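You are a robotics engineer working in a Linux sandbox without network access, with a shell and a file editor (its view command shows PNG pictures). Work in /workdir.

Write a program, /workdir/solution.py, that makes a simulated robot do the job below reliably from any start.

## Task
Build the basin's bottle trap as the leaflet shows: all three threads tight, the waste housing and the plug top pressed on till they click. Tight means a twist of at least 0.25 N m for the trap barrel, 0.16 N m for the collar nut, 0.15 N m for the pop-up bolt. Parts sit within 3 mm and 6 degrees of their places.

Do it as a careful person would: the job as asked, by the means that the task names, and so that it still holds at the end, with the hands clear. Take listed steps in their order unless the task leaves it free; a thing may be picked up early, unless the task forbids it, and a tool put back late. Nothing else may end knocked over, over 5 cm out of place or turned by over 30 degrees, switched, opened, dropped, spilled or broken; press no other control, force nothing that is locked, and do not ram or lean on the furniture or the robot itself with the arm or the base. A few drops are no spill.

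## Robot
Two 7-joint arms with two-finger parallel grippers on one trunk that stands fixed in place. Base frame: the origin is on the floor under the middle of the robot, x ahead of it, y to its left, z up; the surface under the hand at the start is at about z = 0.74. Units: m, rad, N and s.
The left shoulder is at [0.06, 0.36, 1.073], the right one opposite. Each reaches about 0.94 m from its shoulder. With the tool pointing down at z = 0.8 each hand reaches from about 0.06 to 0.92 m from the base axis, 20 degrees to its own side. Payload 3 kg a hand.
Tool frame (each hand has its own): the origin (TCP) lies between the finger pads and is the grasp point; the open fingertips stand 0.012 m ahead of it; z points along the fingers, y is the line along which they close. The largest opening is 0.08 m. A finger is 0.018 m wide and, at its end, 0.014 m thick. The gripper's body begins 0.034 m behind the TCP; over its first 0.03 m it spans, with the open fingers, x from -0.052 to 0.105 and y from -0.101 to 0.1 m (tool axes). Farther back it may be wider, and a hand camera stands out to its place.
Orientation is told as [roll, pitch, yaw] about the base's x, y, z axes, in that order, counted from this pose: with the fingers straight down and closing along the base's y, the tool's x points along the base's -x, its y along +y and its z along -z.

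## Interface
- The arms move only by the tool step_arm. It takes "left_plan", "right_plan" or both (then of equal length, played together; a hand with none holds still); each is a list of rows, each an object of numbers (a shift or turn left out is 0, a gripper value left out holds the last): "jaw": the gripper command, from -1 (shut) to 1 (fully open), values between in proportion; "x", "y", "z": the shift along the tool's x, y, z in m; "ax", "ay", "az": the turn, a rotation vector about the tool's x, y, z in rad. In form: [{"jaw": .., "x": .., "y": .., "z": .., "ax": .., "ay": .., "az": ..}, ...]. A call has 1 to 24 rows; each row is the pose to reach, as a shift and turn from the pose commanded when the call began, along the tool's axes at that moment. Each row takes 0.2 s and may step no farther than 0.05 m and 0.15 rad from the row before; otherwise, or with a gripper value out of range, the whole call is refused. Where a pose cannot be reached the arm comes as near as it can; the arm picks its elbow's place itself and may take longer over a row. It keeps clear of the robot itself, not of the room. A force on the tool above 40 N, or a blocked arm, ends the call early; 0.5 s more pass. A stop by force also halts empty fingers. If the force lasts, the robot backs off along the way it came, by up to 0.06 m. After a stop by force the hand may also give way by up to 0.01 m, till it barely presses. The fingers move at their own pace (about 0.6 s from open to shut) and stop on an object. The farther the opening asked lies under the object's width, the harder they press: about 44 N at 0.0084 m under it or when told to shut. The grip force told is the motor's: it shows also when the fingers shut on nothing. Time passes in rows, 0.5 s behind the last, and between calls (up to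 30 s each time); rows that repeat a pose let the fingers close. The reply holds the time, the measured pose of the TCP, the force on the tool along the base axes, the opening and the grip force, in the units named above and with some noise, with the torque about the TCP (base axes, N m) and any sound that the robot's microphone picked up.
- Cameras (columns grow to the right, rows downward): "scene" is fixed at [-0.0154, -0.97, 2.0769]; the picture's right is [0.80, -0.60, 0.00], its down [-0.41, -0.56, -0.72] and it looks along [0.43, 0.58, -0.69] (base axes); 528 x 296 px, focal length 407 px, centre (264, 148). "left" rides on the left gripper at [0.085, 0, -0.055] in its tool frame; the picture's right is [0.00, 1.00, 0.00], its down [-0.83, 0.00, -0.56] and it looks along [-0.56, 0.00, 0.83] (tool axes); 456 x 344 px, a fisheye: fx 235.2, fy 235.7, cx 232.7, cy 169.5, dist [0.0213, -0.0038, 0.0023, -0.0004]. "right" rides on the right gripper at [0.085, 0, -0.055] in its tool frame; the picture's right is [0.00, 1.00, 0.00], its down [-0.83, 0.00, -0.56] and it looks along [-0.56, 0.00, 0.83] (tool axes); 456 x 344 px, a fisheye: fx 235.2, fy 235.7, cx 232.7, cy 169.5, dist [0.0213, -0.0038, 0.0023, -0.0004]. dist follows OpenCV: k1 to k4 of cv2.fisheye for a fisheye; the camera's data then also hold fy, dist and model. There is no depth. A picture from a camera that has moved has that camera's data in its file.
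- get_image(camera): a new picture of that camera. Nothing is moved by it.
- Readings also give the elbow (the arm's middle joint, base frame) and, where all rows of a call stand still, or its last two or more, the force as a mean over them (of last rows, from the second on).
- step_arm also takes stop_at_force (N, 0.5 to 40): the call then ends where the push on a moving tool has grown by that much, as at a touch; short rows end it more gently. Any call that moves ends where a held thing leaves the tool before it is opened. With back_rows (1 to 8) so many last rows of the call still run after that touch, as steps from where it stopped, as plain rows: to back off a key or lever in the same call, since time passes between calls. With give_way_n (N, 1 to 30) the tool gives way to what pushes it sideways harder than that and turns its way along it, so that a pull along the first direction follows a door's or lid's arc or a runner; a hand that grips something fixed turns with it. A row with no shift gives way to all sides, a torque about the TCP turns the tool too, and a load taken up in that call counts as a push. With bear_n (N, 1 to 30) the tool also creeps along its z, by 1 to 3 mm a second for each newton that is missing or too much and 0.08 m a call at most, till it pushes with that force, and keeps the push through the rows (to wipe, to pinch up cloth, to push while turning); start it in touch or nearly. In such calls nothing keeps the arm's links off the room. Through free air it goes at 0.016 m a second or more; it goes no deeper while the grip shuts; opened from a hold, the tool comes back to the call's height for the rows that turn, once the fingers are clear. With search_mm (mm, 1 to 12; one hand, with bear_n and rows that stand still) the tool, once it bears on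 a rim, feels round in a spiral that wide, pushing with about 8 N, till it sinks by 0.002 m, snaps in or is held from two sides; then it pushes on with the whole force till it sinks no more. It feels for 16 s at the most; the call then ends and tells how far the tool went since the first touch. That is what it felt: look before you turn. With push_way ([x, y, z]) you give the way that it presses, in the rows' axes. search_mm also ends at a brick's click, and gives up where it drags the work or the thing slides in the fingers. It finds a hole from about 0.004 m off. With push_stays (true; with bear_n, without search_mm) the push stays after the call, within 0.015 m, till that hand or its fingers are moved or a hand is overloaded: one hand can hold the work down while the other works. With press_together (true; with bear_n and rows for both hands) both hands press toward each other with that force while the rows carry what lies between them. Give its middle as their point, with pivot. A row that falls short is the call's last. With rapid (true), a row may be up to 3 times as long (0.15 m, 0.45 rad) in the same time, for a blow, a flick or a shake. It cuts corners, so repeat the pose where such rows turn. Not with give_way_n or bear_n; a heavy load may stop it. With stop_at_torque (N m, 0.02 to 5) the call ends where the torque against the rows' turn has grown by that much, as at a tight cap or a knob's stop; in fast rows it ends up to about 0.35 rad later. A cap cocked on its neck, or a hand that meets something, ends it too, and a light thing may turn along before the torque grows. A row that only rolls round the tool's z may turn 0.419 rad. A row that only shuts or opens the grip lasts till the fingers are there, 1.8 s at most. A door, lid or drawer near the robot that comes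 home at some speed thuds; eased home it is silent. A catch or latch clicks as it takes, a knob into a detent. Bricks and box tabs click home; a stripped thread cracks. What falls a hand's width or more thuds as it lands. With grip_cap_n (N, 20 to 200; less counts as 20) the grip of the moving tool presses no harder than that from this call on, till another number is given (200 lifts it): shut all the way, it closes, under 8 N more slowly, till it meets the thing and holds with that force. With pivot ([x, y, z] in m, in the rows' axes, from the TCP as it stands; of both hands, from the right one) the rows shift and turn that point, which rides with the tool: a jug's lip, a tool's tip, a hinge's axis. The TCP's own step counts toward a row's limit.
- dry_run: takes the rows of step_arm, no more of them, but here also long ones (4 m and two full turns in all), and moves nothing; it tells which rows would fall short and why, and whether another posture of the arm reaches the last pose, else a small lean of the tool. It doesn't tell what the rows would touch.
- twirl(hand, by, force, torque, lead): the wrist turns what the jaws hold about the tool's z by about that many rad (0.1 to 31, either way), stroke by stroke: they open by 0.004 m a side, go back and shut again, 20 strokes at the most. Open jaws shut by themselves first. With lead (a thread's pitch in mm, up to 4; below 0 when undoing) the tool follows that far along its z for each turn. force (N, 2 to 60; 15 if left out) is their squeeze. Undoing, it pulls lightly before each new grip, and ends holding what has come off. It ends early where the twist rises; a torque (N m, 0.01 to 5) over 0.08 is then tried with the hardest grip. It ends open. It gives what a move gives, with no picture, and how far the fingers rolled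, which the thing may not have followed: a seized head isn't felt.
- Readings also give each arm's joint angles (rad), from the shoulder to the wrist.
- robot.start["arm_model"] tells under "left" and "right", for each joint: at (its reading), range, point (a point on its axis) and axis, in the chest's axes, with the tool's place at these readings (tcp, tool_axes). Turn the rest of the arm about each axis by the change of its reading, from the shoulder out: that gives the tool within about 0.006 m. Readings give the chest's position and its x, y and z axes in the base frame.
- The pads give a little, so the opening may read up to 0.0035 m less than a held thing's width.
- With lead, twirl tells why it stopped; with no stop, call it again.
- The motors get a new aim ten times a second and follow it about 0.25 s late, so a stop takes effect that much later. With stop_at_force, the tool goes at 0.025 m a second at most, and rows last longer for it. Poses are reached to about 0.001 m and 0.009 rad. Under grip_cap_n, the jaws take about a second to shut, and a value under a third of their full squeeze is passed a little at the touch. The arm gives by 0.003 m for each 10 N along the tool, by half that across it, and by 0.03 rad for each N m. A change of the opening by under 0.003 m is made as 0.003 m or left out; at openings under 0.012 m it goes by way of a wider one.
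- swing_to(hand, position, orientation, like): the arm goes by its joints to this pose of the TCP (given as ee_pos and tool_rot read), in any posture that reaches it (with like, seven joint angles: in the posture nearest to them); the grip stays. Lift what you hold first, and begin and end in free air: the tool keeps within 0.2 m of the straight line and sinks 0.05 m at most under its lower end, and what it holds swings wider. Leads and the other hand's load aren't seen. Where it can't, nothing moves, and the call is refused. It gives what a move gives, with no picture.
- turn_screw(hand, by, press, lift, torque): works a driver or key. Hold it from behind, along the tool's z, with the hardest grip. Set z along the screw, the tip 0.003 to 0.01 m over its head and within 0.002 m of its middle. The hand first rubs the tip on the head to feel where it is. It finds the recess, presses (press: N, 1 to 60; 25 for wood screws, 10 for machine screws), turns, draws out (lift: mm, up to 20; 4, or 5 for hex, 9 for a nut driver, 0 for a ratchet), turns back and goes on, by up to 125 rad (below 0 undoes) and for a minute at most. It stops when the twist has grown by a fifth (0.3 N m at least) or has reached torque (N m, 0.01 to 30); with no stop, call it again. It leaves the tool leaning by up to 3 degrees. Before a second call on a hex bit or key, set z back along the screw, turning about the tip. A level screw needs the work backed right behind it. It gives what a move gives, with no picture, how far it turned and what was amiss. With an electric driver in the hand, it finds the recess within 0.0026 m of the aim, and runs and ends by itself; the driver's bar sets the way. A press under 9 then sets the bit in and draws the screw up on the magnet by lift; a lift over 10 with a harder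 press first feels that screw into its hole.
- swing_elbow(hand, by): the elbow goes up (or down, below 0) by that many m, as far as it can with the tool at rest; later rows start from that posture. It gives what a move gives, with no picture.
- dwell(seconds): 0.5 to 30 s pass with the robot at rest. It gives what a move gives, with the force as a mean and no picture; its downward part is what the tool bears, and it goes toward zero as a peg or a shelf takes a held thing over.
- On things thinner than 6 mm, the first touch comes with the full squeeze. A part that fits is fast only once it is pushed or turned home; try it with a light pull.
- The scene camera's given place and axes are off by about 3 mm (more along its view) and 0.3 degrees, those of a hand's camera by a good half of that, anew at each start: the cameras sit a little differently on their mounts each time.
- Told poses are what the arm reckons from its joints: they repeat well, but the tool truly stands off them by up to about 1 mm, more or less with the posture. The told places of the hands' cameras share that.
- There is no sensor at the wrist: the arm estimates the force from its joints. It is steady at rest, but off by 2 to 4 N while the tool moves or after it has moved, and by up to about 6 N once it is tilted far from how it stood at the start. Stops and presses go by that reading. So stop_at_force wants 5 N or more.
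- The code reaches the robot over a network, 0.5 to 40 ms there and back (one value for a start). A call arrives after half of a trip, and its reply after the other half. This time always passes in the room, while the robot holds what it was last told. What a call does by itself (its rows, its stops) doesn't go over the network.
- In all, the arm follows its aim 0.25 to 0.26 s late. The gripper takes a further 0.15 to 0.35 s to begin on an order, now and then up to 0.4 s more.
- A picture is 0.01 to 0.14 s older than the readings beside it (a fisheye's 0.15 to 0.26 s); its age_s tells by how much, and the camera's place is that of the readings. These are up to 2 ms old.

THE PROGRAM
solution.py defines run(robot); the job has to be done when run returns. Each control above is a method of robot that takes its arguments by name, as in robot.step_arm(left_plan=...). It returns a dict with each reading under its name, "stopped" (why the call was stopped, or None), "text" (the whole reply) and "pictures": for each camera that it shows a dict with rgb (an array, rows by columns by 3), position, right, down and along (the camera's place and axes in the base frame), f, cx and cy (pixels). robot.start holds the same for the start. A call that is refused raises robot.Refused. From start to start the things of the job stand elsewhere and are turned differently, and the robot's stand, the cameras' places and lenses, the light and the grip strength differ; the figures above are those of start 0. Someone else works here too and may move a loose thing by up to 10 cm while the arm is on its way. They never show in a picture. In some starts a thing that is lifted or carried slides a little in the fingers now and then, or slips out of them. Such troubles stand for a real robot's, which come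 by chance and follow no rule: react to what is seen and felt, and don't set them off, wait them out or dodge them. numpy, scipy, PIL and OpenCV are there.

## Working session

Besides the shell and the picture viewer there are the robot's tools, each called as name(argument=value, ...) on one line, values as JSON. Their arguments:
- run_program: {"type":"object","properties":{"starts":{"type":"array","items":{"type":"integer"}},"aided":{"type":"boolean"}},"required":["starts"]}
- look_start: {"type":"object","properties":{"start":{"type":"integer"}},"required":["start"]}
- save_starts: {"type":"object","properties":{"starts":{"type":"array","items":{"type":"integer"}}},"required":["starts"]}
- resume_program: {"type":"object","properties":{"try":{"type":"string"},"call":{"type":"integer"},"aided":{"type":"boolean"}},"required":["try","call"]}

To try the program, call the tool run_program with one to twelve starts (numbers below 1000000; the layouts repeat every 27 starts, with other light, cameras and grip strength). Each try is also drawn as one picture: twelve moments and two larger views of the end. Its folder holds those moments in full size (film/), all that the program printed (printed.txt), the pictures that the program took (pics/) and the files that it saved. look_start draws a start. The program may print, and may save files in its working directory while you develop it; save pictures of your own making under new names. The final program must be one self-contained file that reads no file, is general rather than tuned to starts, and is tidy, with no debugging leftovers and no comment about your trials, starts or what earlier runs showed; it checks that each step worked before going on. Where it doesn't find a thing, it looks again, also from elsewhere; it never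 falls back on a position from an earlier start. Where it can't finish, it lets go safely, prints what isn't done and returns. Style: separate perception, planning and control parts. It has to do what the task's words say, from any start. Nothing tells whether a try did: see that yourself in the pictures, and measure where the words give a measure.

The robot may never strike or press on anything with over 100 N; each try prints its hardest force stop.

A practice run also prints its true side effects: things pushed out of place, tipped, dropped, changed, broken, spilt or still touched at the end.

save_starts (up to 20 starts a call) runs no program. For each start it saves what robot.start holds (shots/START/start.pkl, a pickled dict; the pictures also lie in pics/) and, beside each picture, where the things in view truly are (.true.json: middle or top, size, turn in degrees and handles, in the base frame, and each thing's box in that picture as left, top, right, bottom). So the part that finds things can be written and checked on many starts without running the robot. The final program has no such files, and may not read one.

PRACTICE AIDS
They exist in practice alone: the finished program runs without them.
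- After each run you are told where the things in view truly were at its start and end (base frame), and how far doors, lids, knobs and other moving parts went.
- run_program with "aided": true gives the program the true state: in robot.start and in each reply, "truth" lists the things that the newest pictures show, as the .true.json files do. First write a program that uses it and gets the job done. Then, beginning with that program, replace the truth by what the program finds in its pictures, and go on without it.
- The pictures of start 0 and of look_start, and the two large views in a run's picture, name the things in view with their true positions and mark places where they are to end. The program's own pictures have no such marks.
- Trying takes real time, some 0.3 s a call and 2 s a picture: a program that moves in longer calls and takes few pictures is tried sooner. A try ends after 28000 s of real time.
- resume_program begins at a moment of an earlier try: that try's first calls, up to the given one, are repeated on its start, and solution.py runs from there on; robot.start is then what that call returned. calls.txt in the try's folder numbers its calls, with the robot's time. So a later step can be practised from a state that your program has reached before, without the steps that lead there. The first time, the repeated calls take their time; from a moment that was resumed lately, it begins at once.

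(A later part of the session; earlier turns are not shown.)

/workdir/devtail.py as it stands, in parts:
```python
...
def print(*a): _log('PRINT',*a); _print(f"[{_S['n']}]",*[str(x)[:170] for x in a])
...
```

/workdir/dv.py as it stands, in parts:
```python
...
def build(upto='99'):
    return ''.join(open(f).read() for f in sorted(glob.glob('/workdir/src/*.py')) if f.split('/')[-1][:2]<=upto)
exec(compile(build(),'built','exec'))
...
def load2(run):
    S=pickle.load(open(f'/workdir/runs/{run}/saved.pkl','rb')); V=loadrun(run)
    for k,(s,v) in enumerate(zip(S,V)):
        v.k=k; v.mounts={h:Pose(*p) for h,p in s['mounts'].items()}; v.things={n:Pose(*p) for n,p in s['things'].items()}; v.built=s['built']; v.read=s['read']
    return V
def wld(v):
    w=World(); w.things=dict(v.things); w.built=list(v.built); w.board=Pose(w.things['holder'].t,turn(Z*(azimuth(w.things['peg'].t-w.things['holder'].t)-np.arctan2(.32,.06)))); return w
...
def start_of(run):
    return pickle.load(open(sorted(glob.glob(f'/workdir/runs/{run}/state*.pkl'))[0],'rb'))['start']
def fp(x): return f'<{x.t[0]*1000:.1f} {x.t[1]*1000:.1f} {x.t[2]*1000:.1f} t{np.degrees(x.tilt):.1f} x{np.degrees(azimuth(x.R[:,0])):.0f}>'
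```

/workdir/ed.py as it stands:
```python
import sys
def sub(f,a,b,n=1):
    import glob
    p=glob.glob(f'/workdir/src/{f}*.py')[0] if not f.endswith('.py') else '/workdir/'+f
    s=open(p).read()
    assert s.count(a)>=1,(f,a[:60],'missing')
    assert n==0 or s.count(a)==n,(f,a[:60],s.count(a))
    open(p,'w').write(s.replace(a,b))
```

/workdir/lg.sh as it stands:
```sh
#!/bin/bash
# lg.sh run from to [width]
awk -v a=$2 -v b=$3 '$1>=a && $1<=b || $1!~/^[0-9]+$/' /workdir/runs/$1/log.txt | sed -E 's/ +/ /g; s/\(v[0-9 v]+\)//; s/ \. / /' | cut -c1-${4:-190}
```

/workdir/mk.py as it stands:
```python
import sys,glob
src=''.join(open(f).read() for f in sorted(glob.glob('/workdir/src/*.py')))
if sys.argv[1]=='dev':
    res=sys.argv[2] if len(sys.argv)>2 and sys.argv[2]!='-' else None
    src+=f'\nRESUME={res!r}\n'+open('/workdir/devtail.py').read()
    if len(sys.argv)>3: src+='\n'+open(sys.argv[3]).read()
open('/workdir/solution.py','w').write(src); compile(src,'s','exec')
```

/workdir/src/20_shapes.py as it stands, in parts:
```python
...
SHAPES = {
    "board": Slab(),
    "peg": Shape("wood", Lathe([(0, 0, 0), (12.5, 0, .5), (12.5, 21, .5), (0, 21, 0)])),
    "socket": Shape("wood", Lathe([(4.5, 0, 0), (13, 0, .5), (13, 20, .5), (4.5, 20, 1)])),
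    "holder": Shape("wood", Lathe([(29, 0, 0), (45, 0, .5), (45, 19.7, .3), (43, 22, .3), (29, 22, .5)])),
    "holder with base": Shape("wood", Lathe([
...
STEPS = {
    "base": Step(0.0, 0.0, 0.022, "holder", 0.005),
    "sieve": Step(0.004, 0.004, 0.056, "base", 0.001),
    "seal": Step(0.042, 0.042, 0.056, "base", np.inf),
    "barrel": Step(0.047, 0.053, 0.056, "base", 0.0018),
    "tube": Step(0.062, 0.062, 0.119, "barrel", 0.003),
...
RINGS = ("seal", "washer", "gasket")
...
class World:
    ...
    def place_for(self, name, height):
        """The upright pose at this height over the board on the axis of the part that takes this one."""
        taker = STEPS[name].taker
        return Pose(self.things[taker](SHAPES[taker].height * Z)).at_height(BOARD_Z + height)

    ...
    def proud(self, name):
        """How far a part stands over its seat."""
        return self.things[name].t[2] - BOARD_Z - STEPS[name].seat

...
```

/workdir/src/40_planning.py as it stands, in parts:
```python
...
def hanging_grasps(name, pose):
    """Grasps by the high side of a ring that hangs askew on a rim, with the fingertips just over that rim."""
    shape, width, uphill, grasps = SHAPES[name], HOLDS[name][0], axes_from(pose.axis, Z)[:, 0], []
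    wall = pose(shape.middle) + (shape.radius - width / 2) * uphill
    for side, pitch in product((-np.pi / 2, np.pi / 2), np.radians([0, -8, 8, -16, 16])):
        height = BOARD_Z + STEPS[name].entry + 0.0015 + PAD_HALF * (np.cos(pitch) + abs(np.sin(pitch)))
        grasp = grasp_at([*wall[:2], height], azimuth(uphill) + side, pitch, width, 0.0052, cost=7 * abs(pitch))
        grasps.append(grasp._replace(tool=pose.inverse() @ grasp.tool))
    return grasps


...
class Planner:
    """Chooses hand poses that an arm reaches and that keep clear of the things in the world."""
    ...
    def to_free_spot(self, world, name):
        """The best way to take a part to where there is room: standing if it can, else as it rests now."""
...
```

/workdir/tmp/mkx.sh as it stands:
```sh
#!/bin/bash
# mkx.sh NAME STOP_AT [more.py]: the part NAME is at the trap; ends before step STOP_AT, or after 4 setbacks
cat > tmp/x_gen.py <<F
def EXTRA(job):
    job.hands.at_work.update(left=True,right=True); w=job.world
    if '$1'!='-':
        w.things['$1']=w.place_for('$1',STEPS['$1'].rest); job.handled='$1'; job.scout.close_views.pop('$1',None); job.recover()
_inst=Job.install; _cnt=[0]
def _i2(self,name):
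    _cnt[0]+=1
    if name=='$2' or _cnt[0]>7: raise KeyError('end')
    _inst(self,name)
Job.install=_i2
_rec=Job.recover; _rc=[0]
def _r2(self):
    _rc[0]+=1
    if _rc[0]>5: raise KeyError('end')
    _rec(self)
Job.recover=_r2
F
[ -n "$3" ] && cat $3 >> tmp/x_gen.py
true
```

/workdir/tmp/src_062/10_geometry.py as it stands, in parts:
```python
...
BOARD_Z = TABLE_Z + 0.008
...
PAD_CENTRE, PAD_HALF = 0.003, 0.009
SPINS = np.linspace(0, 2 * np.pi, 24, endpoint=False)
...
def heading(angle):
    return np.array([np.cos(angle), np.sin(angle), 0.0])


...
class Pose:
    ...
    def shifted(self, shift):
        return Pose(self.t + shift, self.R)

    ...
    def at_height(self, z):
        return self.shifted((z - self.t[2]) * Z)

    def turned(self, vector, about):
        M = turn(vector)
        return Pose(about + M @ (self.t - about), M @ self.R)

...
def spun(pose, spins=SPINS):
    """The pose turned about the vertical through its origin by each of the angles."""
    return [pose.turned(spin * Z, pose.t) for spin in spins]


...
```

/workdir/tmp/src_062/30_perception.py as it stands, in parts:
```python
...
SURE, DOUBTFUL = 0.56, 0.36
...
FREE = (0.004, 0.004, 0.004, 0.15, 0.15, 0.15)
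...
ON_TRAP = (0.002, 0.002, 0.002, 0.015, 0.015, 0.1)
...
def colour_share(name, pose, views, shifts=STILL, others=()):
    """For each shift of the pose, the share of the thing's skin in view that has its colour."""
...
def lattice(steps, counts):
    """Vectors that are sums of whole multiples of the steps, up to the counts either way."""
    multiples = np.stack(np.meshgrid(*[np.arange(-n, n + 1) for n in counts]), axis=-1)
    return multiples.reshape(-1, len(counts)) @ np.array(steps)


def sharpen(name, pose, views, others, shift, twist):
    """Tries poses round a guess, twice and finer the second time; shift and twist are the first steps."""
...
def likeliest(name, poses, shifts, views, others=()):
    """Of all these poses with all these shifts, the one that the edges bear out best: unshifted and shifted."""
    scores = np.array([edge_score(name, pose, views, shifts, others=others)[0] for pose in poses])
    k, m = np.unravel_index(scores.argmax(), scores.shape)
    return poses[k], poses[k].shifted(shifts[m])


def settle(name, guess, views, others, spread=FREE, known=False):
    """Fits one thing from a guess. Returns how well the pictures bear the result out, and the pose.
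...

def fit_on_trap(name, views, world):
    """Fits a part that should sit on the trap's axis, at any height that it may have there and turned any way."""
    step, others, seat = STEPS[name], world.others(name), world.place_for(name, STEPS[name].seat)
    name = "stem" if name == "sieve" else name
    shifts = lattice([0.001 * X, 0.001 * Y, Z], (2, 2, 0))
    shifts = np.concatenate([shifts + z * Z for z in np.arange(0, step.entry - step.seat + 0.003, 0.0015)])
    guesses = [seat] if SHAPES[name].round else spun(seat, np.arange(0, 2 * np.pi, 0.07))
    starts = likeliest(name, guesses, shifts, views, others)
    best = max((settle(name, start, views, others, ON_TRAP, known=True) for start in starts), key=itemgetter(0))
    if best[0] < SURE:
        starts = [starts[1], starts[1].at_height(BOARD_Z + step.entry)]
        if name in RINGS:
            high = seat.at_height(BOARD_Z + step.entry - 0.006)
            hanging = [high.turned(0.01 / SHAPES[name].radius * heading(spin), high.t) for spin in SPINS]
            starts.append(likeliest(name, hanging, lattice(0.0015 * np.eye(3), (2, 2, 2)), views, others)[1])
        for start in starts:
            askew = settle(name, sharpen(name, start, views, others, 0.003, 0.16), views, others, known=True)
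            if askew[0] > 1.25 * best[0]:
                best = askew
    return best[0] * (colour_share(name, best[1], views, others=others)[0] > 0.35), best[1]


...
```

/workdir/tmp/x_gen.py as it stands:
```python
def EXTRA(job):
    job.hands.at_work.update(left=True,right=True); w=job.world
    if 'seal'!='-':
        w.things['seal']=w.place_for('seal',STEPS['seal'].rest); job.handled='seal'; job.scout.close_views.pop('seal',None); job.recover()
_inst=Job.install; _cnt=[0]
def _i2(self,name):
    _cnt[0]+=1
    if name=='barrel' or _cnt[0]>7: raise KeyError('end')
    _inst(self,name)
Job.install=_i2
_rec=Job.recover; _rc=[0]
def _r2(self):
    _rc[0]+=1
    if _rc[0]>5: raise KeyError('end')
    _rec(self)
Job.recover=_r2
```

```bash
cd /workdir && cat > tmp/ed_070.py <<'E'
import sys; sys.path.insert(0,'/workdir')
from ed import sub
sub('30','''def fit_on_trap(name, views, world):
    """Fits a part that should sit on the trap's axis, at any height that it may have there and turned any way."""
    step, others, seat = STEPS[name], world.others(name), world.place_for(name, STEPS[name].seat)
    name = "stem" if name == "sieve" else name
    shifts = lattice([0.001 * X, 0.001 * Y, Z], (2, 2, 0))
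    shifts = np.concatenate([shifts + z * Z for z in np.arange(0, step.entry - step.seat + 0.003, 0.0015)])
    guesses = [seat] if SHAPES[name].round else spun(seat, np.arange(0, 2 * np.pi, 0.07))
    starts = likeliest(name, guesses, shifts, views, others)
    best = max((settle(name, start, views, others, ON_TRAP, known=True) for start in starts), key=itemgetter(0))
    if best[0] < SURE:
        starts = [starts[1], starts[1].at_height(BOARD_Z + step.entry)]
        if name in RINGS:
            high = seat.at_height(BOARD_Z + step.entry - 0.006)
            hanging = [high.turned(0.01 / SHAPES[name].radius * heading(spin), high.t) for spin in SPINS]
            starts.append(likeliest(name, hanging, lattice(0.0015 * np.eye(3), (2, 2, 2)), views, others)[1])
        for start in starts:
            askew = settle(name, sharpen(name, start, views, others, 0.003, 0.16), views, others, known=True)
            if askew[0] > 1.25 * best[0]:
                best = askew
    return best[0] * (colour_share(name, best[1], views, others=others)[0] > 0.35), best[1]
''','''def hanging_poses(name, level, tilt):
    """The poses of a ring that has tipped from a level pose by this tilt, its low side against its taker."""
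    slide = SHAPES[name].radius * (1 - np.cos(tilt))
    return [level.turned(tilt * heading(spin), level.t).shifted(slide * heading(spin - np.pi / 2)) for spin in SPINS]


def fit_on_trap(name, views, world):
    """Fits a part that should sit on the trap's axis, at any height that it may have there and turned any way."""
    step, others, seat = STEPS[name], world.others(name), world.place_for(name, STEPS[name].seat)
    last, name = world.things.get(name, seat), "stem" if name == "sieve" else name

    def fitted(start, spread):
        score, pose = settle(name, start, views, others, spread, known=True)
        return score * (colour_share(name, pose, views, others=others)[0] > 0.35), pose

    shifts = lattice([0.001 * X, 0.001 * Y, Z], (2, 2, 0))
    shifts = np.concatenate([shifts + z * Z for z in np.arange(0, step.entry - step.seat + 0.003, 0.0015)])
    guesses = [seat] if SHAPES[name].round else spun(seat, np.arange(0, 2 * np.pi, 0.07))
    starts = likeliest(name, guesses, shifts, views, others)
    straight = max((fitted(start, ON_TRAP) for start in starts), key=itemgetter(0))
    if straight[0] >= SURE:
        return straight
    starts = [starts[1], starts[1].at_height(BOARD_Z + step.entry)] + [last] * (last.tilt > 0.1)
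    if name in RINGS:
        level, shifts = seat.at_height(BOARD_Z + step.entry - 0.006), lattice(0.0015 * np.eye(3), (2, 2, 2))
        starts += [likeliest(name, hanging_poses(name, level, tilt), shifts, views, others)[1]
                   for tilt in (0.01 / SHAPES[name].radius, 0.75)]
    askew = max((fitted(sharpen(name, start, views, others, 0.003, 0.16), FREE) for start in starts), key=itemgetter(0))
    return askew if askew[0] > 1.25 * straight[0] else straight
''')
sub('40','''    """Grasps by the high side of a ring that hangs askew on a rim, with the fingertips just over that rim."""''','''    """Grasps by the high side of a ring that hangs askew on a rim, with the fingertips over that rim."""''')
sub('40','''    for side, pitch in product((-np.pi / 2, np.pi / 2), np.radians([0, -8, 8, -16, 16])):
        height = BOARD_Z + STEPS[name].entry + 0.0015 + PAD_HALF * (np.cos(pitch) + abs(np.sin(pitch)))
''','''    tips = (BOARD_Z + STEPS[name].entry + 0.0015, wall[2] - 0.006, wall[2] - 0.0035)
    for side, pitch, tip in product((-np.pi / 2, np.pi / 2), np.radians([0, -8, 8, -16, 16]), tips):
        height = max(tip, tips[0]) + PAD_HALF * (np.cos(pitch) + abs(np.sin(pitch)))
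''')
E
python tmp/ed_070.py; cat > tmp/t448.py <<'E'
import sys,time; sys.path.insert(0,'/workdir')
from dv import *
V=load2('064_start448'); ks=[int(v.name) for v in V]; print([k for k in ks if 125<k<260])
pl=Planner(start_of('064_start448'))
for a,b in((128,138),(190,199),(200,205),(200,211),(212,221),(222,227),(222,233),(244,249)):
    vs=[v for v in V if a<=int(v.name)<=b]; w=wld(vs[-1]); w.things['seal']=w.place_for('seal',0.042)
    t=time.time(); s,p=fit_on_trap('seal',vs,w); w.things['seal']=p
    c=pl.to_free_spot(w,'seal')
    print(a,b,len(vs),round(s,3),fp(p),round(time.time()-t,1), c and (c.cost,c.hand,fp(p@c.grasp.tool)))
E
python tmp/t448.py
```

```text
[131, 135, 138, 141, 144, 150, 153, 156, 161, 164, 167, 172, 175, 178, 183, 186, 189, 192, 196, 199, 202, 205, 208, 211, 214, 218, 221, 224, 227, 230, 233, 236, 240, 243, 246, 249, 252, 255, 258]
128 138 3 0.754 <748.8 -28.1 797.5 t43.3 x-5> 3.7 (np.float64(1.7427652352068366), 'left', '<731.0 -32.0 826.4 t180.0 x102>')
190 199 3 0.734 <748.5 -28.2 797.0 t43.9 x-5> 3.6 (np.float64(1.908728248191383), 'left', '<731.0 -32.2 826.1 t180.0 x103>')
200 205 2 0.73 <748.9 -27.9 797.2 t44.0 x-6> 2.4 (np.float64(1.7482346098696888), 'left', '<731.5 -31.8 826.3 t180.0 x103>')
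200 211 4 0.635 <748.9 -27.8 797.2 t44.1 x-6> 4.2 (np.float64(1.7485016456215607), 'left', '<731.5 -31.8 826.4 t180.0 x103>')
212 221 3 0.753 <748.6 -28.2 796.9 t43.7 x-3> 3.6 (np.float64(1.910589656443868), 'left', '<731.1 -32.2 825.9 t180.0 x103>')
222 227 2 0.711 <748.9 -27.9 797.5 t44.4 x-6> 2.6 (np.float64(1.5915467381778106), 'left', '<731.5 -31.8 826.8 t180.0 x103>')
222 233 4 0.67 <748.8 -27.9 797.5 t43.8 x-5> 3.9 (np.float64(1.7416578185324294), 'left', '<731.2 -31.6 826.6 t180.0 x102>')
244 249 2 0.745 <748.9 -27.9 797.3 t44.1 x-6> 2.3 (np.float64(1.7462987330621225), 'left', '<731.4 -31.7 826.5 t180.0 x102>')
```

```bash
cd /workdir && tmp/mkx.sh seal barrel; python mk.py dev /workdir/runs/064_start448/state106.pkl tmp/x_gen.py
```

```text
(no output)
```

resume_program(try="064_start448", call=127, aided=true)

```text
start 448: the program ran to its end; ended at 446 s after 167 calls; force stops 0; side effects: none; picture: runs/069_start448/film.png
truly, at the start (base frame, m): hair sieve middle [0.746, 0.216, 0.777], turned -50.0 degrees; base seal middle [0.672, 0.105, 0.759], turned -90.0 degrees; dip tube middle [0.73, 0.039, 0.797], turned 155.0 degrees; tube washer middle [0.614, 0.132, 0.751], turned -80.0 degrees; waste gasket middle [0.672, -0.255, 0.76], turned -90.0 degrees; strainer flange middle [0.797, -0.122, 0.757], turned 73.0 degrees; trap barrel middle [0.736, 0.345, 0.769], turned -146.0 degrees; collar nut middle [0.672, -0.165, 0.758], turned -90.0 degrees; waste housing middle [0.66, -0.053, 0.769], turned 84.0 degrees; pop-up bolt middle [0.768, -0.19, 0.759], turned -120.0 degrees; plug top middle [0.767, -0.304, 0.758], turned -14.0 degrees; trap base middle [0.74, -0.03, 0.776], turned -90.0 degrees; grey draining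 board middle [0.74, -0.03, 0.755], turned -90.0 degrees
truly, at the end (base frame, m): hair sieve middle [0.741, -0.03, 0.781], turned -113.0 degrees; base seal middle [0.74, -0.031, 0.792], turned 30.0 degrees; dip tube middle [0.784, 0.121, 0.797], turned 154.0 degrees; tube washer middle [0.614, 0.132, 0.751], turned -80.0 degrees; waste gasket middle [0.672, -0.255, 0.76], turned -90.0 degrees; strainer flange middle [0.797, -0.122, 0.757], turned 73.0 degrees; trap barrel middle [0.736, 0.345, 0.769], turned -146.0 degrees; collar nut middle [0.672, -0.165, 0.758], turned -90.0 degrees; waste housing middle [0.66, -0.053, 0.769], turned 84.0 degrees; pop-up bolt middle [0.768, -0.19, 0.759], turned -120.0 degrees; plug top middle [0.767, -0.304, 0.758], turned -14.0 degrees; trap base middle [0.741, -0.03, 0.776], turned -92.0 degrees; grey draining board middle [0.74, -0.03, 0.755], turned -90.0 degrees; bottle trap leaflet middle [1.015, -0.118, 0.873], turned -96.0 degrees; green draining board middle [0.94, 0.034, 0.602], turned 180.0 degrees; face disc middle [0.632, -0.028, 0.43], turned 180.0 degrees
Traceback (most recent call last):
  File "solution.py", line 2934, in run
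    if name not in job.done: job.attempt(lambda:job.build_up_to(name),f'fitting the {name}')
                             ~~~~~~~~~~~^^^^^^^^^^^^^^^^^^^^^^^^^^^^^^^^^^^^^^^^^^^^^^^^^^^^
  File "solution.py", line 2401, in attempt
    return action()
  File "solution.py", line 2934, in <lambda>
    if name not in job.done: job.attempt(lambda:job.build_up_to(name),f'fitting the {name}')
                                                ~~~~~~~~~~~~~~~^^^^^^
  File "solution.py", line 2391, in build_up_to
    self.install(name)
    ~~~~~~~~~~~~^^^^^^
  File "solution.py", line 2948, in _i2
    if name=='barrel' or _cnt[0]>7: raise KeyError('end')
                                    ^^^^^^^^^^^^^^^^^^^^^
KeyError: 'end'
```

```bash
cd /workdir && ./lg.sh 069_start448 105 360 170 | grep -v 'travel\|_leave\|look_at\|swing\|strains' | cut -c1-190 | head -60
```

```text
 106 199 recover
 106 199 relocate seal <740.1 -29.7 790.0 t0.0 x0>
 119 217 fit_on_trap seal  -> (0.7116 <748.6 -28.4 797.2 t43.7 x-5>) mid[0.7502, -0.0281, 0.799] TRUTH [0.75, -0.028, 0.799] t44 y-73.0 cpu3
 119 217 ===== seal real157 cpu4
 125 226 fit_on_trap seal  -> (0.736 <749.0 -27.7 797.6 t44.3 x-6>) mid[0.7507, -0.0274, 0.7993] TRUTH [0.75, -0.028, 0.799] t44 y-73.0 cpu2
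 131 236 fit_on_trap seal  -> (0.6616 <748.9 -27.8 797.4 t44.2 x-6>) mid[0.7506, -0.0274, 0.7991] TRUTH [0.75, -0.028, 0.799] t44 y-73.0 cpu4
 131 236 inspect seal
 137 246 refit seal <748.9 -27.8 797.4 t44.2 x-6>  -> (0.7057 <748.8 -27.3 796.9 t44.1 x-6>) mid[0.7504, -0.027, 0.7986] TRUTH [0.75, -0.028, 0.799] t44 y-73.0 
 137 246 to_trap seal -> None 
 137 246 move_aside seal
 137 246 inspect seal
 137 246 to_free_spot -> Carry(1.9 left G<33.1 0.0 8.5 t135.9 x-90>w0.0036) 
 144 254 take left seal G<33.1 0.0 8.5 t135.9 x-90>w0.0036
 148 260 feel left <731.4 -31.2 826.1 t179.7 x102> -> <731.8 -31.5 826.6 t179.9 x102> at<731.8 -31.5 826.6 t179.9 x102> F[0.4, 1.3, 1.4] 
 151 264 grip left 0.0036 20 -> None w0.0056 f21.4 
 153 265 fit_held seal <-0.0 17.9 29.1 t135.9 x-90>  -> (0.6075 <-0.2 18.1 28.9 t136.0 x-90>) d[-0.0002, 0.0003, -0.0003] a0.001 mid[0.7505, -0.0269, 0.8287] TRUTH [0.75,
 153 265 hold_as left <-0.2 18.1 28.9 t136.0 x-90>
 160 279 settle base <740.3 -29.7 748.2 t0.2 x-0> 2 -> 0.5505 TRUTH [0.74, -0.03, 0.776] t0 y-90.0
 160 279 settle base <740.3 -29.7 783.5 t0.2 x-0> 2 -> 0.1175 TRUTH [0.74, -0.03, 0.776] t0 y-90.0
 160 279 sees_taker_risen left 0.03529 -> False 
 160 279 set_down left ()
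 164 288 feel left <719.9 250.9 789.5 t180.0 x105> 0.003 -> <719.5 250.0 791.9 t179.6 x105> at<720.0 249.6 792.8 t179.2 x105> F[0.7, 0.2, 0.5] 
 164 288 let_go left 0.0125
 167 291 refit seal <739.5 254.3 747.7 t0.0 x-165>  -> (0.8042 <731.8 253.3 747.8 t0.0 x-165>) mid[0.7318, 0.2533, 0.7502] TRUTH [0.731, 0.252, 0.75] t0 y-67.0 
 167 291 check_last_step
 174 300 fit_on_trap sieve  -> (0.495 <740.6 -29.4 753.1 t0.2 x-0>) mid[0.7407, -0.0294, 0.7821] TRUTH [0.74, -0.03, 0.781] t0 y-111.0 
 174 300 inspect seal
 174 300 to_trap seal -> Carry(0.0 left G<-23.6 13.6 14.0 t180.0 x60>w0.0036) 
 179 311 refit seal <731.8 253.3 747.8 t0.0 x-165>  -> (0.7639 <731.3 253.3 747.7 t0.0 x-165>) mid[0.7313, 0.2533, 0.7501] TRUTH [0.731, 0.252, 0.75] t0 y-67.0 
 182 313 refit seal <731.3 253.3 747.7 t0.0 x-165>  -> (0.7539 <731.3 253.5 747.9 t0.1 x-165>) mid[0.7313, 0.2535, 0.7503] TRUTH [0.731, 0.252, 0.75] t0 y-67.0 
 182 313 take left seal G<-23.6 13.6 14.0 t180.0 x60>w0.0036
 185 319 feel left <757.6 246.3 761.9 t179.9 x-105> -> <757.8 247.0 762.2 t179.8 x-105> at<757.8 247.0 762.2 t179.8 x-105> F[1.2, 0.4, 1.1] 
 187 321 grip left 0.0036 20 -> None w0.0037 f21.0 
 189 323 fit_held seal <-0.0 27.2 14.0 t180.0 x60>  -> (0.7653 <-0.3 27.4 13.4 t179.7 x60>) d[-0.0003, 0.0002, -0.0006] a0.005 mid[0.7309, 0.2542, 0.7801] TRUTH [0.731, 0
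 189 323 hold_as left <-0.3 27.4 13.4 t179.7 x60>
 189 323 put_on left seal [24]
 196 335 fit_held seal <-0.3 27.4 13.4 t179.7 x60>  -> (0.7414 <-0.3 27.2 13.2 t179.6 x60>) d[-0.0, -0.0002, -0.0002] a0.003 mid[0.7398, -0.0291, 0.8345] TRUTH [0.74, -0.
 196 335 hold_as left <-0.3 27.2 13.2 t179.6 x60>
 196 335 fit_slid seal <-0.3 27.4 13.4 t179.7 x60>  -> (0.7375 <-0.3 27.0 13.1 t179.2 x60>) d[-0.0, -0.0004, -0.0003] a0.011 mid[0.7398, -0.029, 0.8347] TRUTH [0.74, -0.0
 196 335 aim_at base  ((seal <739.2 -29.3 831.6 t0.1 x-14>) (seal <739.8 -29.1 832.1 t0.3 x-60>)) -> True <740.5 -30.0 748.2 t0.4 x-0>TRUTH [0.74, -0.03, 0.776] t0 y-90.0
 196 335 lower left <740.4 -3.0 816.0 t179.6 x0> 0.002 inf
 197 339 feel left <740.4 -3.0 821.0 t179.6 x0> -> <740.6 -3.5 820.6 t179.5 x0> at<740.6 -3.5 820.6 t179.5 x0> F[0.3, -0.1, 0.3] 
 200 343 feel left <740.4 -3.0 812.0 t179.6 x0> 0.003 -> <740.6 -3.3 816.7 t179.7 x0> at<740.6 -3.3 816.7 t179.7 x0> F[-0.4, -0.1, -0.3] 
 200 343 sink left <740.4 -3.0 816.0 t179.6 x0> 0.005 0.004 -> 0.0006718 
 200 343 let_go left 0.0125
 208 356 fit_on_trap seal  -> (0.7522 <739.6 -30.1 797.0 t16.8 x-0>) mid[0.7399, -0.0294, 0.7993] TRUTH [0.74, -0.03, 0.8] t15 y31.0 
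 208 356 press_on seal 14 ()
 212 362 aim_at seal  -> True <739.8 -30.5 797.0 t16.7 x-0>TRUTH [0.74, -0.03, 0.8] t15 y31.0 
 212 362 press left <740.3 -29.2 813.6 t180.0 x-120> 14 False
 217 368 feel left <740.3 -29.2 801.6 t180.0 x-120> 0.003 -> <739.9 -29.6 819.0 t179.6 x-120> at<739.9 -29.6 819.0 t179.6 x-120> F[1.1, 0.7, 0.8] 
 218 370 push left 0.0025 -> None z0.8188 F[1.2, 1.2, 4.2] 
 219 371 push left 0.0025 -> None z0.8186 F[0.8, 1.4, 7.4] 
 220 372 push left 0.0025 -> None z0.8185 F[-1.1, 1.3, 10.5] 
 221 373 push left 0.0025 -> None z0.8184 F[-3.1, 2.6, 14.9] 
 222 374 push left -0.012 -> None z0.8203 F[0.7, 0.6, 0.4] 
 229 386 fit_on_trap seal  -> (0.7523 <740.0 -30.2 797.7 t16.5 x-0>) mid[0.7403, -0.0296, 0.8] TRUTH [0.74, -0.03, 0.8] t16 y30.0 cpu2
 229 386 press_on seal 16 (<740.3 -29.2 813.6 t180.0 x-120>)
 233 396 aim_at seal  -> True <740.3 -30.0 797.7 t16.4 x-0>TRUTH [0.74, -0.03, 0.8] t16 y30.0 
 233 396 press left <740.9 -28.8 814.3 t180.0 x60> 16 False
 237 402 feel left <740.9 -28.8 802.3 t180.0 x60> 0.003 -> <741.1 -29.0 817.9 t179.6 x60> at<741.1 -29.0 817.9 t179.6 x60> F[0.4, 0.9, 0.3] 
```

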